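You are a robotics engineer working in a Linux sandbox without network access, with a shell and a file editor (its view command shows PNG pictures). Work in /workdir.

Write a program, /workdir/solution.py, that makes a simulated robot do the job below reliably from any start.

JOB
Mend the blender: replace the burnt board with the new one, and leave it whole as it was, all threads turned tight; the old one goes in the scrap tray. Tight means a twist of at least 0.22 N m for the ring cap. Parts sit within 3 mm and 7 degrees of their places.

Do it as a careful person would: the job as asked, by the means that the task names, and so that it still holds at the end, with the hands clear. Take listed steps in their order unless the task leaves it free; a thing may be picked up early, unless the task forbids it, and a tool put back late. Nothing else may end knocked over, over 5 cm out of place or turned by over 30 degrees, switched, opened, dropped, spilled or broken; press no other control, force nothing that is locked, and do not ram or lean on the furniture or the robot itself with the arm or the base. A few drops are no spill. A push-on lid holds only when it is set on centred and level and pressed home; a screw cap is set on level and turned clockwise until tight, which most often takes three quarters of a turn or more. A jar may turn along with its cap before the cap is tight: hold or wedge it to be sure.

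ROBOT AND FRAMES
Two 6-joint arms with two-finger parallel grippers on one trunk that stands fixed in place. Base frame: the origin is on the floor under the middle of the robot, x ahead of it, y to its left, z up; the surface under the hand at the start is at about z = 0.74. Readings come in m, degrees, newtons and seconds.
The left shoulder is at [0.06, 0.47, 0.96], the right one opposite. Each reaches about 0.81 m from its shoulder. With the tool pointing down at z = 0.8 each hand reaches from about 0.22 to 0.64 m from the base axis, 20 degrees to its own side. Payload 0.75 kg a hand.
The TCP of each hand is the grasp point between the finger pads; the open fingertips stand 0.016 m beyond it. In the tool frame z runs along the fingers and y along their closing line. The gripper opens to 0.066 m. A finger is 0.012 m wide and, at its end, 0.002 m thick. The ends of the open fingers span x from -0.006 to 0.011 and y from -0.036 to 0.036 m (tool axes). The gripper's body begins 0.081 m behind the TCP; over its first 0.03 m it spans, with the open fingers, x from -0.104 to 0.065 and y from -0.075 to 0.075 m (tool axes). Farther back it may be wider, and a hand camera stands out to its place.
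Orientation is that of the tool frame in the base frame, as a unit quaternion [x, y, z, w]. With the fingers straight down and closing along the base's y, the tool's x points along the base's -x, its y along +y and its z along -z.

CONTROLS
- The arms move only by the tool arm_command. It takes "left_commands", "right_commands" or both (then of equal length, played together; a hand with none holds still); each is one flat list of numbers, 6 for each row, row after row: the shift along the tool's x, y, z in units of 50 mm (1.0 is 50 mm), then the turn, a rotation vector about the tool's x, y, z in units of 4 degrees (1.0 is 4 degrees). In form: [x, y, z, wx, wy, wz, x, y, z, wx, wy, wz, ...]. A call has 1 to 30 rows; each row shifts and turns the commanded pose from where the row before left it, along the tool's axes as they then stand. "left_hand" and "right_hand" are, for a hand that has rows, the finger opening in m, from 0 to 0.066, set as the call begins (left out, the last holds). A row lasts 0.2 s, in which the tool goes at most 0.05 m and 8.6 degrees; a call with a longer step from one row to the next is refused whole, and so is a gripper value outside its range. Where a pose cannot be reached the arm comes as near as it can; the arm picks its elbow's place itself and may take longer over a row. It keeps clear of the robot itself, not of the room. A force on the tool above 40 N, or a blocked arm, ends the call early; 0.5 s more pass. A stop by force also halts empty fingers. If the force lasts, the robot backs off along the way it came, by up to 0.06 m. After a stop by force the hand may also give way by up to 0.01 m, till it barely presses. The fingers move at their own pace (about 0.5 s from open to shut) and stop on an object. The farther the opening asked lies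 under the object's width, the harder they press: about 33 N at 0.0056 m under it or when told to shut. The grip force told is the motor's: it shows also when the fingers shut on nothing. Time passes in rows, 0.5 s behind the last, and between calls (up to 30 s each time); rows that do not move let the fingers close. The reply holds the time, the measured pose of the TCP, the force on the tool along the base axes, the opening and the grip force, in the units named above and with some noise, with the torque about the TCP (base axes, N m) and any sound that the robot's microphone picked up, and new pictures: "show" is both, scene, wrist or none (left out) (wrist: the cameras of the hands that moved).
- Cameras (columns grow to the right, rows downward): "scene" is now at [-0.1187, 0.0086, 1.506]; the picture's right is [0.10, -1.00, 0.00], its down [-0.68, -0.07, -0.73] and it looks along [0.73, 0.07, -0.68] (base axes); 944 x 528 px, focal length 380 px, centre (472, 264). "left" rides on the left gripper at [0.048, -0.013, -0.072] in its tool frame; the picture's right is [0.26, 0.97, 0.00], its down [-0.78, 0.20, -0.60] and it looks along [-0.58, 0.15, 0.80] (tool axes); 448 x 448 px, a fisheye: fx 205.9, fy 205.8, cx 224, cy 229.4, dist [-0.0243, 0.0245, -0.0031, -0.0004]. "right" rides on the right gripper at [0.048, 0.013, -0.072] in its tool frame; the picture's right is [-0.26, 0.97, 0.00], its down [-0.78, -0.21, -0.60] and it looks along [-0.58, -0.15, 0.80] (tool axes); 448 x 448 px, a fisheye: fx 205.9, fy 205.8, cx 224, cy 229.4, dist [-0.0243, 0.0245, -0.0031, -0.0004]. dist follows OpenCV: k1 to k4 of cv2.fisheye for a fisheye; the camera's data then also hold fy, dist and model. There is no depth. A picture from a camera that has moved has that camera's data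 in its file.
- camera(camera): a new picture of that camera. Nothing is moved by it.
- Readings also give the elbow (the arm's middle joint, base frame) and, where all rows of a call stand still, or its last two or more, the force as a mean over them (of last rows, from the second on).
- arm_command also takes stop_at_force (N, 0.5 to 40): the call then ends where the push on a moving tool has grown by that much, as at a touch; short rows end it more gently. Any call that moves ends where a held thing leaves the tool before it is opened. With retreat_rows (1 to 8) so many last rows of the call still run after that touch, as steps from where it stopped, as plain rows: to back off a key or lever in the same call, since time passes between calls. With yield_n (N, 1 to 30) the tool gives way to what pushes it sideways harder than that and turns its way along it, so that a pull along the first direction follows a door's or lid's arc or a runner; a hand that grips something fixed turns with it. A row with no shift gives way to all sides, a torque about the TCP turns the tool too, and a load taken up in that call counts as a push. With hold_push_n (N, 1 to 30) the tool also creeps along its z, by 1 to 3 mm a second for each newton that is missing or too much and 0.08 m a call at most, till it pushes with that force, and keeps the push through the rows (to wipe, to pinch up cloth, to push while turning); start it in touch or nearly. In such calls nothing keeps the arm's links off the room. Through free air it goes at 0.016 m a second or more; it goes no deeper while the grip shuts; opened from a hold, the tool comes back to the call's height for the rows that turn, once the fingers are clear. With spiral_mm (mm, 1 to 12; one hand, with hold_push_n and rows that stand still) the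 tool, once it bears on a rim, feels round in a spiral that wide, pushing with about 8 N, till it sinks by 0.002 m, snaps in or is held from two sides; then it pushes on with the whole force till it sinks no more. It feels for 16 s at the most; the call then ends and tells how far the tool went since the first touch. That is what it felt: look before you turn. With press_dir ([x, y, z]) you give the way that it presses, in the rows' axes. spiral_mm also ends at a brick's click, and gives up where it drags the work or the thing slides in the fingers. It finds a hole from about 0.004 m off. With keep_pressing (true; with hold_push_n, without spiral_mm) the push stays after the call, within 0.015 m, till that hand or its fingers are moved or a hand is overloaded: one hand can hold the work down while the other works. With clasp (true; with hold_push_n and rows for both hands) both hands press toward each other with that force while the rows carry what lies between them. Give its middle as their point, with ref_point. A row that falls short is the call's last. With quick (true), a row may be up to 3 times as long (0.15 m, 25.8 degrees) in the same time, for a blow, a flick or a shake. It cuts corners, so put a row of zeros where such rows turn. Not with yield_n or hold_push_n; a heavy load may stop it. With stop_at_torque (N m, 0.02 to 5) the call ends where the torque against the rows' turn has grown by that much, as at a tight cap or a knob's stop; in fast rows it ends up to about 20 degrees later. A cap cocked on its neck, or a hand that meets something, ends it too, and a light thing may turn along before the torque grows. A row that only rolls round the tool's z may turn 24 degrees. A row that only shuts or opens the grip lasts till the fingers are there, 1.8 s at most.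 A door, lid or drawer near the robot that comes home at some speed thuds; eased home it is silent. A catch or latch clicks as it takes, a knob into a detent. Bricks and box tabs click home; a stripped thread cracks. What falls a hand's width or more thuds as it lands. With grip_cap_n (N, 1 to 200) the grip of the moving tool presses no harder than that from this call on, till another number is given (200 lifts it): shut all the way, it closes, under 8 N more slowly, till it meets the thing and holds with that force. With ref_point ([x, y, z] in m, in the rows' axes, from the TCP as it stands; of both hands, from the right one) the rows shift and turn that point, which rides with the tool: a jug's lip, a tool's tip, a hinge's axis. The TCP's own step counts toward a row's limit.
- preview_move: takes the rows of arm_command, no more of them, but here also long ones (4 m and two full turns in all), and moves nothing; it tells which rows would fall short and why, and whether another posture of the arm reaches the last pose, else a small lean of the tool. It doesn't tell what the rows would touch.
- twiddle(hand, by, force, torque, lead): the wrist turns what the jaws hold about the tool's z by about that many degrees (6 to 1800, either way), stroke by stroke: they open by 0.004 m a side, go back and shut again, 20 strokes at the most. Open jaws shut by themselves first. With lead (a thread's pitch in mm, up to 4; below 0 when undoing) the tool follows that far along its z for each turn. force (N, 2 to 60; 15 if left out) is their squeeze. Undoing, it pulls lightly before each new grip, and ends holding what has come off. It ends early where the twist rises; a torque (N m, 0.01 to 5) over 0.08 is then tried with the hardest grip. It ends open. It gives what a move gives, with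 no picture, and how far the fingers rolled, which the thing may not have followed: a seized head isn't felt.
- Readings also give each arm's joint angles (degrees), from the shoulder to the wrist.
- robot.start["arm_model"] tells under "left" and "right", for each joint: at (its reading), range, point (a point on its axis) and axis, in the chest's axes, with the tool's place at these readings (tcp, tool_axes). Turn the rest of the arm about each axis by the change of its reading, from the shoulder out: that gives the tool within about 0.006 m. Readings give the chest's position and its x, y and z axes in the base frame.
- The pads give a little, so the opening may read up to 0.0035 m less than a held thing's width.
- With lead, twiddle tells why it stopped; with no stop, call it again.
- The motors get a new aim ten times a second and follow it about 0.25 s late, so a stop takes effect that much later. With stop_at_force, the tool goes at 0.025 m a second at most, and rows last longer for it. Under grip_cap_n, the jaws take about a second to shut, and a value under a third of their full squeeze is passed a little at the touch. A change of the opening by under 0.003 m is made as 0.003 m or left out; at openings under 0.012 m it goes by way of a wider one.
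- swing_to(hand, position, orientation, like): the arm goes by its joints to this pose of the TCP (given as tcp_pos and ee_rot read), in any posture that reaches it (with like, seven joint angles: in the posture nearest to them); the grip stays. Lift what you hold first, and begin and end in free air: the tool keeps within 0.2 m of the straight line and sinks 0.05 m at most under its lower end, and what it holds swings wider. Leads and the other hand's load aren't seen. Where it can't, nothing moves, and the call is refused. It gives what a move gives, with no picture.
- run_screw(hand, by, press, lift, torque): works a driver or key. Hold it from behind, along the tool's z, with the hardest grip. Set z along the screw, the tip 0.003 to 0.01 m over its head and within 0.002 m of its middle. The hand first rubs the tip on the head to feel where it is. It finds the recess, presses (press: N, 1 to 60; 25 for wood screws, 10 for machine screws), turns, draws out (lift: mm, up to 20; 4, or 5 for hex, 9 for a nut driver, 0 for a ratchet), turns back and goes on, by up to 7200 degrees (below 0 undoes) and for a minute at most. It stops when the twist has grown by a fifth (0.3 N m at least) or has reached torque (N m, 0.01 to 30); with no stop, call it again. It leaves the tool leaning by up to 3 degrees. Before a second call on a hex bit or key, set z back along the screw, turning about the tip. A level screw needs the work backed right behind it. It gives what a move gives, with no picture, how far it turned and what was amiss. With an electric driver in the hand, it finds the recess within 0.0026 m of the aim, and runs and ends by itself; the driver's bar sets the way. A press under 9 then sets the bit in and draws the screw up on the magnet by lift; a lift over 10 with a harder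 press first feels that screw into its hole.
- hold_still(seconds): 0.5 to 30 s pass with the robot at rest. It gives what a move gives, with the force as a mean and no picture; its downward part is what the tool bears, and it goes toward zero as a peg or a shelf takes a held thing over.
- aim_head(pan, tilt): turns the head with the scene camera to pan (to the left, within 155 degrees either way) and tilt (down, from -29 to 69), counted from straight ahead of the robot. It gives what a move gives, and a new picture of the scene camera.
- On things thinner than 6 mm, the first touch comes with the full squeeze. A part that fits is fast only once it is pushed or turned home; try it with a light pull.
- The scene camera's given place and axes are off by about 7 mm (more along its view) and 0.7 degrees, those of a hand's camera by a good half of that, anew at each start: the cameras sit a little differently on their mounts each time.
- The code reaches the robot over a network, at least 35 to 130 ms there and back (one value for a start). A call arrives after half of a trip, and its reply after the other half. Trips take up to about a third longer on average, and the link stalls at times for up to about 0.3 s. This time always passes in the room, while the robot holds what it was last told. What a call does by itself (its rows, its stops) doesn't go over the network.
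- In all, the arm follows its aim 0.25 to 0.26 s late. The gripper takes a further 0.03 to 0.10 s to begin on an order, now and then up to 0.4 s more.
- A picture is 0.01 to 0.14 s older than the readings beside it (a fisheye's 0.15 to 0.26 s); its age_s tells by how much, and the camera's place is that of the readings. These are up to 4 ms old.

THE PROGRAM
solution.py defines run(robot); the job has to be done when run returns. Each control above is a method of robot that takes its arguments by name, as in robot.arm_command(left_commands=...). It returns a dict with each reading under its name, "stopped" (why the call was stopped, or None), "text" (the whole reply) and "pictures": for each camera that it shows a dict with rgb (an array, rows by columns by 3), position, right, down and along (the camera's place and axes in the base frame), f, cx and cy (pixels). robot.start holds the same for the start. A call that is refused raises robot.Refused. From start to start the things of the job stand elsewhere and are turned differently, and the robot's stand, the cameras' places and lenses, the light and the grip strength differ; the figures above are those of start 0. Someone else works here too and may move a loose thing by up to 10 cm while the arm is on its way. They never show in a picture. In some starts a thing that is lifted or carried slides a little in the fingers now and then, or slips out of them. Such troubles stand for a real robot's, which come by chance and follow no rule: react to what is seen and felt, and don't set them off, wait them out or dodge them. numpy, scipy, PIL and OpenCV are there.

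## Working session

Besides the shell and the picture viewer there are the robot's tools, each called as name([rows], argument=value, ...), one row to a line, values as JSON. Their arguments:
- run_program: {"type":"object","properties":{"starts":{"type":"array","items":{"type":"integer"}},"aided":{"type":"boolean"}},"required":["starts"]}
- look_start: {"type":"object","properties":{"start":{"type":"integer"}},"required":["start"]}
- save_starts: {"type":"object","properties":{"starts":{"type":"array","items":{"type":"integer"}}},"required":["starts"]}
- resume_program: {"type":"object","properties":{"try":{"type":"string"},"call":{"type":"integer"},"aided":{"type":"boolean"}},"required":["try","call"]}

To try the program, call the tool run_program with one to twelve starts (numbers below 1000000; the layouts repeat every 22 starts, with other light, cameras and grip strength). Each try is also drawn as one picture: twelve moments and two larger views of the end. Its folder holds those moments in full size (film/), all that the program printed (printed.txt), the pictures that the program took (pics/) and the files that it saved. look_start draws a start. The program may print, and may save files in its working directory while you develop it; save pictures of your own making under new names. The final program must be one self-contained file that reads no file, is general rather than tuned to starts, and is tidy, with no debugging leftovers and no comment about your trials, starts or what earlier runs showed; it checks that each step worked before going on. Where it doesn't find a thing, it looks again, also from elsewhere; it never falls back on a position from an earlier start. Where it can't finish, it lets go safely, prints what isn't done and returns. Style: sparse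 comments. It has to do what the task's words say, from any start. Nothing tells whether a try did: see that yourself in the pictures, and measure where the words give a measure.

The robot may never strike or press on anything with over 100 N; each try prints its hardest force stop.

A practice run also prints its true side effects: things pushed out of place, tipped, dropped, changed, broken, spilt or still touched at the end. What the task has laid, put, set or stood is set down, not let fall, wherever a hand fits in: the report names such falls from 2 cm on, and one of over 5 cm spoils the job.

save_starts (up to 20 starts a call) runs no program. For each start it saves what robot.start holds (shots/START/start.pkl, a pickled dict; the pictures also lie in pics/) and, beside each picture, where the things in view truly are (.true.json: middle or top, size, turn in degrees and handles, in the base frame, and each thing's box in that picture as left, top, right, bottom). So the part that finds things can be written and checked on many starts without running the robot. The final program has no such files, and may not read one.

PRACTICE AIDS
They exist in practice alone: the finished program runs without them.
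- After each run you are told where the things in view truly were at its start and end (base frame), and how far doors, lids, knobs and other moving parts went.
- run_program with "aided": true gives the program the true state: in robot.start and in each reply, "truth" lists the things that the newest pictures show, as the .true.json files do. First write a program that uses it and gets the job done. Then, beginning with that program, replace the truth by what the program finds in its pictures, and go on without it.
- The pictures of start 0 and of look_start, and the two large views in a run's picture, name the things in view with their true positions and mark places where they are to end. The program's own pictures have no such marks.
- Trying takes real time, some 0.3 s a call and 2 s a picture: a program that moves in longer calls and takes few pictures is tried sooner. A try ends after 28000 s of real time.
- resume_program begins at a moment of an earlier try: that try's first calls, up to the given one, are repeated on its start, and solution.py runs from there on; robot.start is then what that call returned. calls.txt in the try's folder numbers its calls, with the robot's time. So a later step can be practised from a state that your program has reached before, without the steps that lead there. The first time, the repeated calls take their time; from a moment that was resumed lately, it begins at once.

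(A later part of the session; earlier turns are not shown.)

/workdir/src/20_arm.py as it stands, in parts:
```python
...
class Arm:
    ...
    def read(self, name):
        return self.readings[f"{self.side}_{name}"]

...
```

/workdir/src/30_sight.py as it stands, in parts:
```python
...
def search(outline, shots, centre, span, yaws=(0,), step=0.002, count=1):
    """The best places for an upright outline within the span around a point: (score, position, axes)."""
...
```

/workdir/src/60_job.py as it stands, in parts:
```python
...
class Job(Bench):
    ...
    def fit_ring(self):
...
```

```bash
cd /workdir && awk '/CHECKPOINT fit_ring/,/CHECKPOINT fit_knob/' runs/094_start4/log.txt | grep -v "^ *line\|refine\|pic " | cut -c1-220 | tail -120
```

```text
grip -> l (0,) 0.0493 27.1N
wind ->  yaw 127.0 tilt yaw -96.0 tilt60 40 off (-0.2 -0.3 2.1) F [14.7, -11.4, 4.0] Tz 0.07 T6 -0.04 lag6 0.5 w 0.0493
wind -> aw 107.0 tilt 0yaw -96.0 tilt 40 20 off (0.3 -0.4 2.0) F [14.2, -9.7, 3.3] Tz 0.02 T6 -0.00 lag6 0.4 w 0.0493
wind -> aw 87.0 tilt 0 yaw -96.0 tilt 20 0 off (-0.3 -0.9 1.8) F [14.4, -10.1, 3.3] Tz 0.07 T6 -0.08 lag6 0.4 w 0.0493
wind -> yaw 67.0 tilt 0yaw -96.0 tilt 0 -20 off (-0.6 -1.2 2.0) F [-12.0, 6.9, -0.4] Tz 0.08 T6 -0.09 lag6 0.4 w 0.0493
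wind ->  yaw 47.0 tilt  yaw -96.0 tilt-20 -40 off (-1.3 -2.5 2.0) F [-13.8, 7.0, 0.1] Tz 0.11 T6 -0.11 lag6 0.4 w 0.0493
wind -> ] yaw 27.0 tilt yaw -96.0 tilt-40 -60 off (-1.4 -2.0 1.9) F [-2.7, 0.0, 5.4] Tz 0.08 T6 -0.14 lag6 0.7 w 0.0493
grip -> l (0.066,) 0.0661 0.1N
wind -> yaw 27.0 tilt 0yaw -96.0 tilt -60 60 off (-0.2 -0.2 -0.5) F [-14.1, 9.3, -3.8] Tz -0.05 T6 0.01 lag6 -0.1 w 0.0661
grip -> l (0,) 0.0493 27.1N
wind ->  yaw 8.0 tilt 0] yaw -97.0 til60 40 off (-0.5 1.0 -1.1) F [12.2, -8.4, -0.4] Tz 0.10 T6 -0.08 lag6 0.4 w 0.0493
wind ->  yaw -13.0 tilt yaw -97.0 tilt40 20 off (-0.4 0.5 -1.4) F [14.0, -8.9, 1.8] Tz 0.07 T6 -0.03 lag6 0.1 w 0.0493
wind -> yaw -32.0 tilt yaw -97.0 tilt 20 0 off (-0.7 -0.2 -1.6) F [12.9, -8.8, 0.5] Tz 0.06 T6 -0.06 lag6 0.4 w 0.0493
wind -> yaw -52.0 tilt yaw -97.0 tilt 0 -20 off (-1.0 -0.5 -1.5) F [-13.4, 6.8, 0.1] Tz 0.07 T6 -0.07 lag6 0.7 w 0.0493
wind ->  yaw -72.0 tilt yaw -97.0 tilt-20 -40 off (-1.2 -0.9 -1.5) F [-14.1, 7.5, 0.0] Tz 0.07 T6 -0.07 lag6 0.7 w 0.0493
wind ->  yaw -92.0 tilt yaw -97.0 tilt-40 -60 off (-1.4 -0.9 -1.5) F [-15.1, 8.2, -0.5] Tz 0.13 T6 -0.12 lag6 0.4 w 0.0493
grip -> l (0.066,) 0.0661 0.1N
wind -> yaw -92.0 tilt  yaw -97.0 tilt-60 60 off (0.7 -1.0 -0.8) F [-13.3, 10.2, -3.6] Tz 0.01 T6 -0.04 lag6 0.0 w 0.0661
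grip -> l (0,) 0.0493 27.1N
wind -> yaw -112.0 tilt yaw -97.0 tilt60 40 off (-0.1 0.7 -1.4) F [15.1, -10.5, 1.8] Tz 0.08 T6 -0.04 lag6 0.3 w 0.0493
wind ->  yaw -132.0 til] yaw -96.0 til40 20 off (-1.2 -0.0 -1.0) F [-3.5, 1.5, -2.9] Tz 0.01 T6 -0.03 lag6 0.2 w 0.0493
wind ->  yaw -152.0 tilyaw -96.0 tilt 20 0 off (-0.7 -0.5 -0.9) F [1.0, -2.0, -2.6] Tz 0.07 T6 -0.09 lag6 0.3 w 0.0493
wind ->  yaw -172.0 tilyaw -97.0 tilt 0 -20 off (-0.5 -1.3 -1.1) F [-12.7, 6.9, -3.8] Tz 0.10 T6 -0.10 lag6 0.4 w 0.0493
wind ->  yaw 168.0 tilt] yaw -96.0 til-20 -40 off (-1.6 -0.8 -1.2) F [-13.2, 6.8, -6.0] Tz 0.10 T6 -0.07 lag6 0.6 w 0.0493
wind ->  yaw 148.0 tiltyaw -96.0 tilt -40 -60 off (-1.6 -1.6 -1.4) F [-15.7, 7.9, -3.4] Tz 0.10 T6 -0.09 lag6 0.8 w 0.0493
grip -> l (0.066,) 0.0661 0.0N
wind -> yaw 148.0 tilt  yaw -96.0 tilt-60 60 off (0.1 -0.5 0.1) F [-13.3, 10.8, -3.8] Tz -0.05 T6 0.02 lag6 -0.5 w 0.0661
grip -> l (0,) 0.0493 27.0N
wind -> ] yaw 128.0 til] yaw -97.0 til60 40 off (0.6 -0.6 1.8) F [13.4, -10.5, 2.2] Tz 0.10 T6 -0.08 lag6 0.5 w 0.0493
wind -> ] yaw 109.0 til] yaw -97.0 til40 20 off (0.5 -1.3 1.9) F [6.1, -5.8, -0.4] Tz 0.07 T6 -0.10 lag6 0.8 w 0.0493
wind ->  yaw 88.0 tilt  yaw -97.0 tilt20 0 off (-0.6 -2.2 1.9) F [7.9, -5.4, 0.1] Tz 0.05 T6 -0.08 lag6 0.5 w 0.0493
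wind -> ] yaw 68.0 tilt yaw -97.0 tilt0 -20 off (-0.9 -3.1 2.0) F [-14.8, 8.2, 0.2] Tz 0.11 T6 -0.14 lag6 0.8 w 0.0493
wind ->  yaw 48.0 tilt  yaw -97.0 tilt-20 -40 off (-1.0 -2.6 1.7) F [4.6, -3.0, 8.2] Tz 0.05 T6 -0.12 lag6 0.6 w 0.0493
wind -> ] yaw 28.0 tilt yaw -97.0 tilt-40 -60 off (-1.8 -2.2 1.7) F [-15.4, 7.7, -0.2] Tz 0.09 T6 -0.11 lag6 0.7 w 0.0493
grip -> l (0.066,) 0.0661 0.0N
wind -> yaw 28.0 tilt 0yaw -96.0 tilt -60 60 off (1.4 -0.7 -0.3) F [-13.2, 10.0, -4.8] Tz -0.09 T6 0.05 lag6 0.0 w 0.0661
grip -> l (0,) 0.0493 26.7N
wind -> yaw 9.0 tilt 0 yaw -97.0 tilt 60 40 off (-0.0 0.2 -1.2) F [14.9, -10.8, 0.4] Tz 0.11 T6 -0.10 lag6 0.4 w 0.0493
wind ->  yaw -11.0 tiltyaw -97.0 tilt 40 20 off (-0.5 0.1 -1.1) F [13.5, -10.7, 2.3] Tz 0.05 T6 -0.05 lag6 0.5 w 0.0493
wind ->  yaw -32.0 tiltyaw -97.0 tilt 20 0 off (-1.0 -0.7 -1.0) F [3.2, -3.5, -1.7] Tz 0.08 T6 -0.08 lag6 0.3 w 0.0493
wind -> yaw -51.0 tilt yaw -97.0 tilt 0 -20 off (-0.4 -0.9 -1.0) F [-14.1, 7.7, -0.2] Tz 0.04 T6 -0.05 lag6 0.6 w 0.0493
wind ->  yaw -72.0 tiltyaw -97.0 tilt -20 -40 off (-1.3 -1.2 -1.2) F [-15.1, 7.8, -0.1] Tz 0.10 T6 -0.10 lag6 0.6 w 0.0493
wind ->  yaw -92.0 tiltyaw -97.0 tilt -40 -60 off (-1.7 -1.2 -1.4) F [-14.7, 6.8, 0.3] Tz 0.08 T6 -0.06 lag6 0.4 w 0.0493
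grip -> l (0.066,) 0.0661 0.1N
wind -> yaw -92.0 tilt yaw -97.0 tilt -60 60 off (0.1 -0.4 -0.9) F [-14.3, 9.8, -3.9] Tz -0.05 T6 0.02 lag6 -0.2 w 0.0661
grip -> l (0,) 0.0493 27.1N
wind ->  yaw -95.0 tiltyaw -97.0 tilt 60 56 off (-0.5 0.9 -2.7) F [15.7, -11.5, 0.9] Tz 0.13 T6 -0.08 lag6 0.7 w 0.0493
wind -> yaw -99.0 tilt  yaw -97.0 tilt56 52 off (-1.0 0.1 -2.7) F [12.4, -8.3, -1.6] Tz 0.12 T6 -0.12 lag6 0.8 w 0.0493
wind -> yaw -103.0 tilt] yaw -97.0 til52 48 off (-0.9 -0.1 -2.7) F [15.8, -11.4, 0.5] Tz 0.19 T6 -0.17 lag6 0.6 w 0.0493
wind -> yaw -107.0 tilt] yaw -98.0 til48 44 off (-0.6 -0.3 -2.8) F [15.8, -11.7, 1.1] Tz 0.15 T6 -0.13 lag6 1.0 w 0.0493
wind -> yaw -111.0 tilt yaw -98.0 tilt44 40 off (-0.6 0.2 -2.8) F [8.8, -6.6, -2.1] Tz 0.15 T6 -0.14 lag6 0.8 w 0.0493
wind ->  yaw -115.0 tilyaw -98.0 tilt 40 36 off (-0.6 -0.4 -2.8) F [14.3, -10.1, 0.2] Tz 0.14 T6 -0.11 lag6 0.9 w 0.0493
wind -> yaw -119.0 tilt yaw -98.0 tilt36 32 off (-0.4 0.5 -2.8) F [14.5, -10.5, 2.0] Tz 0.27 T6 -0.21 lag6 1.0 w 0.0493
wind -> yaw -122.0 tilt yaw -99.0 tilt32 28 off (-0.5 0.5 -2.7) F [13.4, -9.7, 2.8] Tz 0.33 T6 -0.26 lag6 1.4 w 0.0493
wind -> yaw -127.0 tilt yaw -98.0 tilt28 24 off (-0.5 -0.0 -2.6) F [10.0, -6.9, -2.3] Tz 0.11 T6 -0.09 lag6 0.8 w 0.0493
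wind ->  yaw -132.0 til yaw -98.0 tilt24 20 off (-0.6 0.9 -2.7) F [15.6, -9.9, 0.7] Tz 0.10 T6 -0.07 lag6 0.1 w 0.0493
wind ->  yaw -135.0 til yaw -98.0 tilt20 16 off (-0.7 0.7 -2.6) F [5.1, -3.4, -5.1] Tz 0.06 T6 -0.06 lag6 0.3 w 0.0493
wind ->  yaw -139.0 til yaw -98.0 tilt16 12 off (-0.1 1.0 -2.7) F [11.3, -8.8, -0.5] Tz 0.18 T6 -0.14 lag6 0.3 w 0.0493
wind ->  yaw -143.0 til yaw -98.0 tilt12 8 off (-0.4 0.6 -2.7) F [14.8, -9.9, 2.1] Tz 0.10 T6 -0.10 lag6 0.8 w 0.0493
wind -> yaw -147.0 tilt yaw -98.0 tilt8 4 off (-0.8 0.2 -2.7) F [10.3, -6.5, -2.0] Tz 0.07 T6 -0.07 lag6 0.5 w 0.0493
wind -> aw -151.0 tilt yaw -98.0 tilt 4 0 off (-0.3 -0.4 -0.5) F [-7.1, 4.1, -10.6] Tz 0.06 T6 -0.05 lag6 0.4 w 0.0493
wind -> yaw -155.0 tiltyaw -98.0 tilt 0 -4 off (-0.6 -0.4 -1.1) F [9.5, -6.2, -2.7] Tz 0.09 T6 -0.09 lag6 0.4 w 0.0493
wind ->  yaw -159.0 til yaw -98.0 tilt-4 -8 off (-0.6 0.5 -0.9) F [-0.6, -0.5, -8.7] Tz 0.09 T6 -0.07 lag6 0.5 w 0.0493
wind ->  yaw -163.0 til yaw -98.0 tilt-8 -12 off (-0.8 0.3 -2.6) F [-9.8, 5.8, -3.1] Tz 0.10 T6 -0.09 lag6 0.7 w 0.0493
wind ->  yaw -167.0 til yaw -99.0 tilt-12 -16 off (-0.4 0.7 -2.6) F [-14.2, 8.3, -5.3] Tz 0.19 T6 -0.16 lag6 0.7 w 0.0493
wind ->  yaw -171.0 til yaw -99.0 tilt-16 -20 off (-1.0 0.7 -2.6) F [4.8, -4.8, -6.7] Tz 0.12 T6 -0.14 lag6 0.9 w 0.0493
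wind -> yaw -175.0 tilt yaw -98.0 tilt-20 -24 off (-0.7 0.1 -2.6) F [-13.7, 7.2, -4.2] Tz 0.12 T6 -0.11 lag6 0.6 w 0.0493
wind ->  yaw -179.0 til yaw -98.0 tilt-24 -28 off (-0.8 0.6 -2.6) F [9.7, -7.2, -4.7] Tz 0.05 T6 -0.08 lag6 0.3 w 0.0493
wind ->  yaw 177.0 tilt yaw -99.0 tilt-28 -32 off (-0.7 0.5 -2.5) F [-13.8, 7.3, -6.2] Tz 0.13 T6 -0.09 lag6 0.5 w 0.0493
wind -> ] yaw 173.0 til] yaw -98.0 til-32 -36 off (0.0 0.6 -2.5) F [-11.4, 6.7, -3.1] Tz 0.07 T6 -0.05 lag6 0.2 w 0.0493
wind ->  yaw 169.0 tilt yaw -99.0 tilt-36 -40 off (-0.5 0.6 -2.1) F [-0.6, 0.1, -11.5] Tz 0.19 T6 -0.16 lag6 0.7 w 0.0493
wind -> ] yaw 165.0 til yaw -99.0 tilt-40 -44 off (-0.0 0.2 -2.0) F [-14.8, 7.7, -5.3] Tz 0.26 T6 -0.23 lag6 1.2 w 0.0493
wind ->  yaw 161.0 tilt] yaw -99.0 til-44 -48 off (-1.1 1.1 -2.1) F [9.8, -7.3, -3.0] Tz 0.11 T6 -0.12 lag6 1.0 w 0.0493
wind ->  yaw 157.0 tilt yaw -99.0 tilt-48 -52 off (-0.6 1.0 -2.4) F [-15.6, 8.3, -5.1] Tz 0.10 T6 -0.08 lag6 0.6 w 0.0493
wind ->  yaw 153.0 tilt yaw -99.0 tilt-52 -56 off (-0.9 1.2 -2.5) F [-15.6, 7.6, -4.8] Tz 0.12 T6 -0.09 lag6 0.5 w 0.0493
wind ->  yaw 149.0 tilt yaw -99.0 tilt-56 -60 off (-0.9 1.3 -2.4) F [-14.6, 8.9, -4.6] Tz 0.15 T6 -0.12 lag6 0.4 w 0.0493
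grip -> l (0.066,) 0.0661 0.2N
wind -> yaw 149.0 tilt  yaw -98.0 tilt-60 60 off (0.2 -1.0 0.5) F [-13.5, 9.6, -4.4] Tz -0.04 T6 0.01 lag6 -0.4 w 0.0661
grip -> l (0,) 0.0493 27.2N
wind -> ] yaw 145.0 tilyaw -98.0 tilt 60 56 off (0.0 -0.6 1.5) F [13.7, -9.9, 1.2] Tz 0.12 T6 -0.09 lag6 0.2 w 0.0493
wind ->  yaw 141.0 tiltyaw -98.0 tilt 56 52 off (-0.5 -0.2 1.5) F [7.5, -6.5, 0.1] Tz 0.10 T6 -0.10 lag6 0.4 w 0.0493
wind -> yaw 137.0 tilt yaw -98.0 tilt 52 48 off (-0.3 -0.2 1.5) F [8.6, -6.6, 0.5] Tz 0.06 T6 -0.05 lag6 0.2 w 0.0493
wind -> yaw 133.0 tilt yaw -98.0 tilt 48 44 off (-0.4 0.1 1.5) F [16.1, -11.6, 2.5] Tz 0.05 T6 -0.04 lag6 0.3 w 0.0493
wind -> yaw 129.0 tilt yaw -98.0 tilt 44 40 off (-0.4 0.2 1.4) F [14.4, -11.2, 2.8] Tz 0.11 T6 -0.08 lag6 0.3 w 0.0493
wind -> yaw 125.0 tilt yaw -98.0 tilt 40 36 off (-0.5 0.1 1.4) F [15.3, -11.3, 2.7] Tz 0.11 T6 -0.09 lag6 0.3 w 0.0493
wind -> yaw 121.0 tilt yaw -98.0 tilt 36 32 off (-0.2 0.0 1.4) F [13.0, -9.8, 1.9] Tz 0.08 T6 -0.05 lag6 0.1 w 0.0493
wind -> yaw 117.0 tilt yaw -98.0 tilt 32 28 off (-0.4 0.1 1.4) F [11.0, -7.4, 0.6] Tz 0.05 T6 -0.04 lag6 0.3 w 0.0493
wind ->  yaw 113.0 tiltyaw -98.0 tilt 28 24 off (-0.1 -0.7 1.3) F [2.0, -3.0, 8.9] Tz 0.09 T6 -0.08 lag6 0.6 w 0.0493
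wind -> yaw 109.0 tilt yaw -98.0 tilt 24 20 off (0.1 -0.2 1.3) F [12.5, -9.2, 4.1] Tz 0.06 T6 -0.05 lag6 0.3 w 0.0493
wind ->  yaw 105.0 tiltyaw -98.0 tilt 20 16 off (-0.1 -0.7 1.4) F [7.1, -5.1, -2.5] Tz 0.09 T6 -0.10 lag6 0.6 w 0.0493
wind -> yaw 101.0 tilt yaw -98.0 tilt 16 12 off (-0.4 -0.5 1.3) F [14.4, -10.6, 3.0] Tz 0.09 T6 -0.09 lag6 0.3 w 0.0493
wind ->  yaw 97.0 tilt  yaw -98.0 tilt12 8 off (0.1 -1.2 1.2) F [4.8, -3.9, 11.5] Tz 0.07 T6 -0.08 lag6 0.6 w 0.0493
wind ->  yaw 93.0 tilt  yaw -98.0 tilt8 4 off (-0.1 -1.3 1.2) F [10.5, -6.7, 13.4] Tz 0.06 T6 -0.07 lag6 0.6 w 0.0493
wind ->  yaw 89.0 tilt yaw -98.0 tilt 4 0 off (-0.2 -1.1 1.3) F [1.5, -1.0, 7.3] Tz 0.06 T6 -0.08 lag6 0.4 w 0.0493
wind -> yaw 85.0 tilt 0yaw -98.0 tilt 0 -4 off (-0.5 -0.8 1.3) F [-0.2, -0.7, 6.2] Tz 0.07 T6 -0.08 lag6 0.6 w 0.0493
wind -> yaw 81.0 tilt 0yaw -98.0 tilt -4 -8 off (-0.1 -0.6 1.3) F [-8.0, 4.7, -0.1] Tz 0.07 T6 -0.06 lag6 0.4 w 0.0493
wind ->  yaw 77.0 tilt yaw -98.0 tilt -8 -12 off (-0.3 -1.1 1.3) F [-7.5, 4.1, 2.3] Tz 0.07 T6 -0.08 lag6 0.7 w 0.0493
wind -> yaw 73.0 tilt 0yaw -98.0 tilt -12 -16 off (-0.4 -0.7 1.2) F [1.1, -1.7, 7.8] Tz 0.06 T6 -0.07 lag6 0.6 w 0.0493
wind -> yaw 69.0 tilt 0yaw -98.0 tilt -16 -20 off (-0.2 -0.5 1.3) F [-13.2, 6.2, -0.8] Tz 0.06 T6 -0.02 lag6 0.3 w 0.0493
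wind -> yaw 65.0 tilt 0yaw -98.0 tilt -20 -24 off (-0.8 -0.8 1.2) F [-8.9, 4.8, 0.4] Tz 0.18 T6 -0.20 lag6 1.1 w 0.0493
wind -> yaw 61.0 tilt 0 yaw -98.0 tilt-24 -28 off (-1.0 -0.3 1.1) F [-10.7, 6.1, 0.3] Tz 0.21 T6 -0.21 lag6 0.8 w 0.0493
wind ->  yaw 61.0 tilt  yaw -99.0 tilt-28 -32 off (-0.5 0.1 1.3) F [-0.3, -1.5, 5.4] Tz 0.90 T6 -0.89 lag6 3.6 w 0.0493
grip -> l (0.066,) 0.0661 0.0N
wind -> yaw 61.0 tilt 0yaw -98.0 tilt -32 60 off (0.1 -0.4 -0.3) F [-12.6, 9.7, -3.6] Tz -0.09 T6 0.05 lag6 -0.5 w 0.0661
grip -> l (0,) 0.0498 26.8N
wind ->  yaw 61.0 tilt  yaw -99.0 tilt60 56 off (-0.2 1.7 -0.1) F [16.2, -11.8, 1.9] Tz 0.83 T6 -0.78 lag6 3.0 w 0.0498
wind ->  yaw 63.0 tilt ] yaw -96.0 til59 62 off (-0.7 1.0 0.1) F [-12.2, 10.1, 0.0] Tz -0.08 T6 0.03 lag6 -0.2 w 0.0498
let_go ring cap grasp (-0.1 0.4 -4.0)
  grip -> l (0.0658,) 0.0658 0.0N
let_go -> None ring cap (526.3 171.9 951.6)[yaw -32.6 z [-0.1  0.  89.9]] TRUE [0.52, 0.17, 0.947] yaw 63.0 tilt 0 z [0.941, 0.953]
find ring cap
  inspect ring cap (526.3 171.9 951.6)[yaw -32.6 z [-0.1  0.  89.9]] TRUE [0.52, 0.17, 0.947] yaw 63.0 tilt 0 z [0.941, 0.953]
    travel -> l (510.1 172.7 1019.8) err (1.1 0.1 -9.0) q [ 37.  31.  55. -11.  86. 109.]
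    grip -> l (0.066,) 0.0658 0.0N
    travel -> l (511.9 164.3 1019.8) err (-0.7 2.1 8.1) q [ 38.  32.  52. -11.  88. -10.]
    search [('0.58', '(526.3 171.9 951.6)', 0)]
  inspect -> True ring cap (526.4 172.2 951.5)[yaw -32.6 z [-0.3 -0.1 89.7]] TRUE [0.52, 0.17, 0.947] yaw 63.0 tilt 0 z [0.941, 0.953]
find -> None ring cap (526.4 172.2 951.5)[yaw -32.6 z [-0.3 -0.1 89.7]] TRUE [0.52, 0.17, 0.947] yaw 63.0 tilt 0 z [0.941, 0.953]
sits ring cap (1.1 -0.0 0.3)
== CHECKPOINT fit_knob call 980 t 1854.1 real 819 cpu 39
```

```bash
cd /workdir && cat > dev/yaws2.py <<'E'
import sys,glob,re
for d in sorted(sum([glob.glob('/workdir/runs/%s_*'%a) for a in sys.argv[1:]],[])):
    t=open(d+'/log.txt').read()
    m=re.search(r'CHECKPOINT fit_ring(.*)CHECKPOINT fit_knob',t,re.S)
    if not m: continue
    out=[];last=None
    for l in m.group(1).splitlines():
        l=l.strip()
        if l.startswith('wind ->'):
            y=re.findall(r'w (-?\d+)\.0 ',l[:45])
            if not y: continue
            y=y[-1]
            if last is None: out.append('['+y+']')
            if l.endswith(('0.0661','0.0660','0.0658','0.0659','0.0662')): out.append(last or '')
            last=y
    print(d.split('/')[-1].ljust(13),' '.join(out),'->',last)
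E
python dev/yaws2.py 081 083 084 092 093 094; sed -n 1,400p src/35_things.py | grep -n "depth" 
```

```text
081_start176  [-89] -> -88
081_start177  [-88] -90 -90 -90 -90 -90 -90 -90 -90 -99 -> -96
081_start178  [-92] -95 -95 -94 -95 -95 -95 -94 -94 -94 -95 -> -92
081_start179  [-91] -93 -93 -93 -93 -93 -93 -93 -99 -98 -97 -> -96
081_start180  [-91] -91 -96 -96 -96 -96 -96 -96 -> -94
081_start181  [-93] -94 -95 -95 -95 -95 -96 -95 -96 -96 -> -96
081_start183  [-88] -90 -91 -90 -90 -91 -90 -90 -91 -90 -91 -> -88
081_start184  [-92] -95 -95 -95 -96 -95 -96 -> -95
081_start186  [-92] -95 -96 -96 -96 -96 -96 -96 -96 -96 -97 -> -94
081_start188  [-90] -90 -90 -90 -90 -90 -90 -90 -90 -91 -91 -> -89
081_start192  [-91] -91 -91 -91 -91 -91 -91 -91 -91 -91 -92 -> -88
081_start193  [-87] -> -91
083_start217  [-91] -94 -94 -94 -94 -95 -> -91
083_start220  [-88] -> -96
083_start221  [-89] -90 -90 -90 -91 -91 -91 -91 -> -88
083_start223  [-92] -95 -95 -95 -95 -95 -95 -95 -> -93
083_start227  [-90] -91 -91 -91 -91 -91 -91 -91 -91 -91 -92 -> -89
083_start229  [-93] -93 -93 -93 -93 -93 -93 -93 -93 -> -94
083_start232  [-90] -90 -90 -90 -90 -90 -90 -90 -90 -90 -90 -> -87
083_start237  [-90] -92 -91 -92 -91 -92 -91 -92 -91 -92 -92 -> -90
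083_start240  [-90] -92 -93 -93 -93 -93 -93 -93 -93 -93 -94 -> -90
083_start241  [-91] -91 -94 -94 -94 -94 -94 -94 -97 -97 -98 -> -96
084_start243  [-88] -88 -91 -92 -92 -93 -96 -97 -97 -96 -96 -98 -98 -98 -98 -98 -98 -97 -95 -94 -94 -94 -94 -93 -94 -96 -97 -97 -97 -97 -96 -96 -96 -97 -> -94
084_start244  [-87] -90 -90 -90 -90 -90 -91 -90 -91 -91 -91 -> -88
084_start245  [-88] -90 -90 -90 -90 -90 -90 -90 -98 -97 -> -95
084_start247  [-89] -89 -92 -92 -92 -92 -92 -92 -92 -92 -92 -> -90
084_start248  [-90] -92 -92 -92 -92 -92 -93 -93 -93 -92 -93 -> -90
084_start254  [-88] -92 -91 -91 -91 -91 -91 -91 -91 -92 -> -89
084_start255  [-90] -91 -91 -91 -90 -91 -91 -90 -90 -91 -> -88
084_start258  [-89] -89 -92 -93 -93 -93 -93 -93 -93 -92 -93 -93 -> -91
092_start0    [-88] -89 -90 -90 -90 -90 -90 -90 -90 -91 -> -87
092_start1    [-100] -97 -97 -97 -97 -98 -98 -98 -98 -98 -88 -86 -86 -86 -85 -86 -85 -85 -85 -88 -90 -90 -90 -90 -90 -90 -90 -90 -93 -> -89
092_start11   [-92] -93 -93 -93 -93 -93 -93 -93 -93 -93 -94 -> -90
092_start2    [-90] -93 -93 -94 -93 -93 -94 -95 -95 -95 -95 -> -91
092_start3    [-89] -90 -93 -93 -93 -93 -94 -93 -93 -93 -93 -94 -> -90
092_start5    [-90] -90 -90 -90 -91 -91 -91 -91 -92 -93 -95 -96 -96 -96 -96 -96 -97 -96 -97 -97 -96 -96 -95 -95 -95 -95 -94 -94 -94 -94 -97 -98 -97 -96 -96 -95 -95 -96 -> -92
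092_start6    [-88] -91 -92 -91 -92 -92 -92 -92 -92 -92 -> -88
092_start7    [-91] -92 -92 -92 -93 -> -89
092_start8    [-89] -94 -95 -94 -94 -93 -94 -98 -98 -> -94
093_start12   [-89] -90 -90 -90 -90 -90 -89 -90 -90 -91 -> -87
093_start13   [-89] -92 -92 -92 -92 -92 -92 -92 -92 -92 -93 -> -89
093_start14   [-90] -95 -96 -96 -96 -96 -96 -95 -96 -96 -96 -> -92
093_start15   [-90] -90 -90 -90 -90 -90 -90 -91 -> -87
093_start16   [-91] -91 -91 -91 -90 -91 -91 -91 -91 -90 -91 -> -88
093_start17   [-92] -91 -91 -91 -91 -91 -91 -92 -92 -92 -92 -> -88
093_start18   [-89] -90 -90 -90 -90 -90 -90 -90 -90 -90 -91 -> -87
093_start19   [-93] -94 -94 -95 -96 -> -92
094_start20   [-94] -94 -93 -94 -94 -94 -94 -94 -> -91
094_start21   [-90] -90 -93 -93 -93 -94 -94 -94 -96 -96 -97 -98 -97 -98 -98 -98 -98 -98 -98 -97 -96 -96 -96 -95 -97 -97 -97 -97 -97 -96 -96 -96 -96 -97 -> -93
094_start4    [-91] -96 -95 -96 -96 -97 -96 -97 -97 -99 -99 -> -96
094_start9    [-88] -88 -99 -98 -98 -97 -98 -98 -100 -98 -98 -98 -98 -98 -98 -98 -83 -83 -83 -83 -83 -83 -83 -83 -83 -83 -83 -89 -90 -90 -90 -90 -90 -90 -90 -90 -91 -> -87
120:    def __init__(self, name, face, colour, radii, height, depth, chrome=False):
123:        self.diameter, self.height, self.depth, self.tapered = top + foot, height, depth, top != foot
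181:            depth = np.interp(tipped - lean, (45, 125), (self.depth, self.height - self.depth))
182:            yield -EZ * depth, leaning(azimuth, tipped - lean, roll)
```

```bash
cd /workdir && cat src/35_things.py | sed -n 1,260p; ls runs/095_start328/pics | wc -l;  ls runs/095_start328/pics | tail -20
```

```text
# Outlines of the things. Boards have x toward the contacts and z out of the bare back; the others count from their top.
CONTACTS = np.vstack([oblong(0.008, 0.003, 0.0008, GOLD, 0.003, (0.0212, y), 0.001)
                      for y in 0.0044 * np.arange(-2.5, 3)])
BLOCK_EDGES = oblong(0.044, 0.07, 0, LIGHT + PALE, 0.005, corner=0.004)
BLOCK = np.vstack([BLOCK_EDGES, oblong(0.002, 0.0306, 0, -LIGHT, 0.002, corner=0.0007)])
TRAY = oblong(0.128, 0.169, 0, RED, 0.008, corner=0.005)
PLATE = oblong(0.067, 0.107, -0.0195, PALE + LIGHT / 2, 0.006)
NEST = np.vstack([oblong(0.067, 0.075, 0, BLUE, 0.006, corner=0.004), PLATE])
KNOB = np.vstack([circle(0.01545, 0, -LIGHT, 32), circle(0.018, 0, PALE + LIGHT / 2, 24)])
RING = np.vstack([circle(0.0257, 0, PALE + LIGHT / 3, 48), circle(0.0046, 0, -LIGHT, 8)])
SHELL = np.vstack([circle(0.02505, 0, PALE + LIGHT / 7, 36), circle(0.0221, 0, -LIGHT - 2 * PALE, 36)])
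BODY_RIM = circle(0.0284, -0.007, PALE + LIGHT / 2, 40)
FITTINGS = [([-0.006, 0, 0.0056], (0.0065, 0.0348, 0.0113), -LIGHT),
            ([0.0105, 0, 0.0056], (0.008, 0.0175, 0.0113), GOLD)]
BODY = np.vstack([BODY_RIM] + [oblong(x, y, z / 2, colour, 0.003, centre[:2], 0.001)
                               for centre, (x, y, z), colour in FITTINGS])
SEAM = circle(0.0285, 0.1005, -LIGHT, 60)[20:41]
# Heights of the tops of the things where they belong.
BLOCK_TOP, TRAY_TOP, NEST_TOP = 0.757, 0.775, 0.7655
BODY_TOP, SHELL_TOP, RING_TOP, KNOB_TOP = 0.873, 0.941, 0.953, 0.967
CROWN = np.vstack([placed(KNOB, EZ * (KNOB_TOP - NEST_TOP), np.eye(3)),
                   placed(RING[:48:2], EZ * (RING_TOP - NEST_TOP), np.eye(3))])
UPRIGHT, ON_ITS_PARTS, OVERTURNED = np.array([-EZ, EY, EX]).T, about(EY, 4), np.diag([1.0, -1.0, -1.0])


def whole_blender(eye):
    nest = lattice((-0.0335, 0.0335), (-0.0375, 0.0375), (-0.0195, 0))
    shell = np.vstack([circle(0.025, SHELL_TOP - NEST_TOP, LIGHT, 16), circle(0.0283, 0.1005, LIGHT, 16)])[:, :3]
    return np.vstack([silhouette(nest, BLUE, eye)[::2], silhouette(shell, -LIGHT, eye)[::2], PLATE, CROWN])


def open_body(eye):
    corners = lattice(*[(-0.5, 0.5)] * 3)
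    fittings = [silhouette(centre + corners * size, colour, eye) for centre, size, colour in FITTINGS]
    return np.vstack([BODY_RIM, *fittings])


def flank(rims, colour, eye):
    """The edges that bound a round solid, given by its rims from top to foot, as seen from the side."""
    edges = np.vstack([silhouette(np.vstack(band), colour, eye) for band in zip(rims, rims[1:])])
    return edges[(abs(edges[:, 2:3] - rims[1:-1, 0, 2]) > 1e-4).all(1)]


def box(x, y, z):
    return lattice(*[spaced(a, b, 0.009) for a, b in ((-x / 2, x / 2), (-y / 2, y / 2), z)])


def drum(radius, z):
    return np.vstack([circle(radius, h, LIGHT, 14)[:, :3] for h in spaced(*z, 0.012)])


def hand(p, R, grasp):
    """The tool pose for a thing's pose and a grasp: the pads' middle and the tool's axes, in the thing's axes."""
    return p + R @ (grasp[0] - grasp[1] @ PAD), R @ grasp[1]


class Thing:
    """A thing's outlines from near and far, its bulk, its height when it lies on the table, and where it is."""

    def __init__(self, name, outline, solid, rest, period=0, rough=None):
        self.name, self.outline, self.solid, self.rest, self.period = name, outline, solid, rest, period
        self.rough = outline if rough is None else rough
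        self.yaws = np.arange(-period / 2, period / 2, 6) if period else [0]
        self.looks = [(self.rough, rest, self.yaws)]
        self.p, self.R, self.seated, self.seen_by = None, np.eye(3), False, None
        self.arm, self.grasp, self.width = None, None, 0
        self.missed_at, self.searches = np.zeros(3), 0

    def gripped(self):
        return self.arm.read("grip_width") > self.width - 0.004

    def opening(self, grasp):
        return min(self.span(grasp)[1] + 0.018, OPEN)

    def points(self):
        return balls(self.solid @ self.R.T + self.p, 0.003)

    def perched(self, p, R):
        """Whether in this pose it lies on top of something."""
        return p[2] + (self.solid @ R[2]).min() > TABLE + 0.01

    def fit(self, shots, guesses, spread, least=0.45, **options):
        """Takes the pose that fits the pictures best; tells whether it fits well enough."""
        spread = np.multiply(spread, [1, 1, 1, 1, 1, self.period > 0])
        support, p, R = best_fit(self.outline, shots, guesses, spread, **options)
        if support > least:
            self.p, self.R = p, R
        return support > least

    def measure(self, shots):
        _, p, R = search(self.rough, shots, self.p, 0.02, self.yaws, 0.001)[0]
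        return self.fit(shots, [(p, self.R), (p, R if self.period else self.R)], [0.003, 0.003, 0.004, 0.5, 0.5, 5])

    def measure_held(self, shot):
        guesses = [(self.p + self.R @ [x, 0, z], self.R) for x, z in ((0, 0), (0.004, 0), (-0.004, 0), (0, -0.004))]
        return self.fit([shot], guesses, [0.003, 0.001, 0.002, 0.3, 0.7, 0], 0.36, reaches=(5, 3, 2, 2))

    def follow(self):
        """Takes the pose from the hand that holds it."""
        p, R = self.arm.pose()
        self.R = R @ self.grasp[1].T
        self.p = p + R @ PAD - self.R @ self.grasp[0]

    def attach(self, arm):
        p, R = arm.pose()
        self.arm, self.grasp = arm, ((p + R @ PAD - self.p) @ self.R, self.R.T @ R)

    def centre(self):
        """The fingers have pushed it to their middle."""
        closing = self.grasp[1][:, 1]
        self.grasp = self.grasp[0] - closing * (closing @ self.grasp[0]), self.grasp[1]

    def in_tool(self, points):
        return (points - self.grasp[0]) @ self.grasp[1] + PAD


class Part(Thing):
    """A round part of the blender. A fall may leave it on its side or upside down."""

    def __init__(self, name, face, colour, radii, height, depth, chrome=False):
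        top, foot = radii[0], radii[-1]
        super().__init__(name, face, drum((top + foot) / 2, (-height, 0)), TABLE + height)
        self.diameter, self.height, self.depth, self.tapered = top + foot, height, depth, top != foot
        rims = [circle(r, z, colour, 24)[:, :3] for r, z in zip(radii, np.linspace(0, -height, len(radii)))]
        # Chrome mirrors the table except where it faces up.
        rims = np.array([rim[rim[:, 0] < -0.68 * top] if chrome else rim for rim in rims])
        self.outlines = face, partial(flank, rims, colour), circle(foot, height, colour, 32)
        width, z = np.ptp(rims[..., 1]), TABLE + foot - rims[..., 0].mean()
        self.looks += [(oblong(height, width, 0, colour, 0.004), z, range(0, 180, 6)),
                       (circle(foot, 0, colour, 32), self.rest, [0])]

    def resting(self, spot, R):
        """Its pose on the table with its middle over a spot."""
        return at_height(spot + R[:, 2] * self.height / 2, TABLE - (self.solid @ R[2]).min()), R

    def middle(self):
        return self.p - self.R[:, 2] * self.height / 2

    def measure(self, shots):
        """Tries it upright, on its side and upside down, beginning with the way it was left, and then propped up."""
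        self.outline = self.outlines[0]
        if self.p[2] > BODY_TOP:
            return super().measure(shots)
        attitudes, last = zip((0, 90, 180), self.outlines, self.looks, (0.6, 0.58, 0.78)), attitude(self.R[:, 2])
        for tipped, self.outline, (rough, z, yaws), least in sorted(attitudes, key=lambda way: way[0] != last):
            centre = at_height(self.middle(), z)
            _, spot, R = search(rough, shots, centre, 0.02, yaws, 0.001)[0]
            spots, ways, tilts = [spot], [level(self.R) @ about(EY, tipped)], (0.5, 0.5)
            if tipped == 90:
                spots = spot + self.height * lattice((0, 0.11, -0.11), (0, 0.06, -0.06), [0]) @ R.T
                ways, tilts = [R @ about(EZ, yaw) @ about(EY, 90) for yaw in (0, 180)], (5, 1.5)
                ways = [way for way in ways if self.tapered or way[:, 2] @ self.R[:, 2] > -0.5]
            guesses = [self.resting(*pose) for pose in product(spots, ways)]
            # At the edge of the search, a bare rim may be found while the face within it was missed.
            sure = tipped < 180 or abs(spot - centre).max() < 0.018
            if self.fit(shots, guesses, [0.003, 0.003, 0.004, *tilts, 0], least) and sure:
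                if tipped and not self.perched(self.p, self.R):
                    self.p = self.resting(self.middle(), self.R)[0]
                return True
        return self.measure_propped(shots)

    def measure_propped(self, shots):
        """Tries it, either way up, on top of something as high as the board block and leaning on it."""
        slopes = [about(heading(azimuth), tilt) for azimuth, tilt in product(range(0, 360, 45), (18, 36))]
        for k, least in ((0, 0.7), (2, 0.64), (0, 0.5)):
            self.outline, R = self.outlines[k], level(self.R) @ about(EY, 90 * k)
            spot = search(self.looks[k][0], shots, at_height(self.middle(), self.rest + 0.01), 0.02, step=0.001)[0][1]
            guesses = [raised(self.resting(spot, R), BLOCK_TOP - TABLE)] + [self.resting(spot, T @ R) for T in slopes]
            if self.fit(shots, guesses, [0.003, 0.003, 0.004, 8, 8, 0], least):
                return True
        return False

    def span(self, grasp):
        return self.diameter, self.diameter

    def grasps(self, R, leans=(0, 15, -15, 28, -28, 40, -40), rolls=(0, 180)):
        """Grasps across it as it lies; one that leans by over 45 degrees serves to turn it a quarter toward upright."""
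        tipped = attitude(R[:, 2])
        around = sorted(range(0, 360, 30), key=lambda azimuth: round(4 * abs(R[2] @ heading(azimuth + 90))))
        for lean, azimuth, roll in product(leans, [bearing(-R[2])] if tipped == 90 else around, rolls):
            depth = np.interp(tipped - lean, (45, 125), (self.depth, self.height - self.depth))
            yield -EZ * depth, leaning(azimuth, tipped - lean, roll)

    def lying(self, spot, yaw, grasp):
        """Its pose on the table, that way up in which the fingers point down most steeply."""
        toward = grasp[1][:, 2]
        return self.resting(spot, about(EZ, yaw) @ about(EY, attitude(-toward)) @ about(EZ, -bearing(toward)))


class Board(Thing):
    """A circuit board, which may lie on either face and turn in the fingers."""

    def __init__(self, name, colour, gold):
        edges, solid = oblong(0.052, 0.03, 0.0008, colour, 0.004), box(0.052, 0.03, (-0.009, 0.001))
        rough = np.vstack([edges, oblong(0.008, 0.025, 0.0008, gold, 0.0016, (0.0212, 0), 0.001)])
        super().__init__(name, np.vstack([edges, CONTACTS]), solid, TABLE + 0.005, 360, rough)
        self.green = colour is GREEN

    def face(self, shots, start=-0.022):
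        """The colours seen on its face, from some way along it to near the contacts."""
        points = lattice(np.linspace(start, 0.012, 18), np.linspace(-0.011, 0.011, 12), [0]) @ self.R.T + self.p
        return np.array([shot.sample(shot.project(points.reshape(18, 12, 3))) for shot in shots])

    def greenness(self, shots, start=-0.022):
        red, green, _ = self.face(shots, start).T
        return (green > 1.3 * red.clip(20)).mean()

    def measure(self, shots):
        places = [search(self.rough, shots, at_height(self.p, TABLE + z), 0.02, self.yaws, 0.001)[0]
                  for z in (0.001, 0.007, 0.014)]
        # It may also lie the other way round, about its middle or about its contacts.
        ways = product(places, ((0, 0), (0, 180), (2 * CONTACTS[:, 0].mean(), 180)), (0, 11, -11))
        guesses = [(p + R[:, 0] * by, R @ about(EZ, yaw) @ about(EY, pitch)) for (_, p, R), (by, yaw), pitch in ways]
        if not self.fit(shots, guesses, [0.003, 0.003, 0.004, 8, 8, 5]) or self.green and self.greenness(shots) < 0.04:
            return False
        if abs(np.diff(np.log(self.face(shots) @ LIGHT + 5))).mean() > 0.07:
            # The parts are up, so it lies flat unless it leans on something.
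            flat, self.R = (at_height(self.p, TABLE + 0.0008), level(self.R) @ OVERTURNED), self.R @ OVERTURNED
            self.fit(shots, [flat], [0.003, 0.003, 0.002, 0.2, 0.2, 5])
        return True

    def measure_held(self, shot):
        turned = [about(self.grasp[1][:, 1], angle) for angle in (0, 5, -5, 11, -11)]
        guesses = [(self.p + self.R @ (self.grasp[0] - T @ self.grasp[0] + EX * slid), self.R @ T)
                   for T, slid in product(turned, (0, 0.004, -0.004))]
        free = np.where(abs(self.grasp[1][:, 1]) > 0.7, 0.0008, 0.012)
        return self.fit([shot], guesses, [*free, 15, 20, 4], reaches=(5, 3, 2, 2, 1.5, 1.5))

    def span(self, grasp):
        """The least and the most width between the fingers, which may hold it askew or by its parts."""
        along, across = abs(grasp[1][:2, 1])
        width = 0.052 if along > across else 0.03
        return 0.03 if grasp[1][2, 2] > 0 else width, (width + 0.016 * min(along, across)) / max(along, across)

    def grasps(self, R, leans=(0, 15, 25, 35, 43), rolls=(0, 180), sides=(0, 180),
               skews=(0, 90, 18, -18, 36, -36, 75, -75)):
        """Grasps as it lies, by its edges, by its ends and askew; if it lies flat the fingertips touch the table."""
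        for skew, lean, side, roll in product(skews, leans, sides, rolls):
            axes = leaning(side + skew, lean, roll)
            sink = -((FINGER - PAD) @ axes[2]).min()
            for along in {0: [-0.011 if R[2, 2] > 0 else -0.016], 18: [-0.014, 0.014]}.get(abs(skew), [0]):
                if R[2, 2] < 0:
                    yield np.array([along, 0, 0.0015 - sink]), OVERTURNED @ axes
                elif abs(skew) > 45:
                    yield np.array([along, 0, sink - 0.0062]), ON_ITS_PARTS.T @ axes
                else:
                    yield np.array([along, 0, sink - 0.0055]), axes

    def lying(self, spot, yaw, grasp):
        """Its pose on the table, with the hand above it and the held end raised as far as the hand needs."""
        z, R = (0.0072, ON_ITS_PARTS) if grasp[1][2, 2] < 0 else (0.0008, OVERTURNED)
        for tilt in np.radians(range(0, 50, 5)):
            pose = at_height(spot, TABLE + z + 0.026 * np.sin(tilt)), about(EZ, yaw) @ turn(EY * tilt) @ R
            if headroom(*hand(*pose, grasp)) > 0:
                break
        return pose


222
730_left.json
730_left.png
763_left.json
763_left.png
767_left.json
767_left.png
772_left.json
772_left.png
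777_left.json
777_left.png
782_left.json
782_left.png
798_left.json
798_left.png
814_left.json
814_left.png
818_left.json
818_left.png
824_left.json
824_left.png
```

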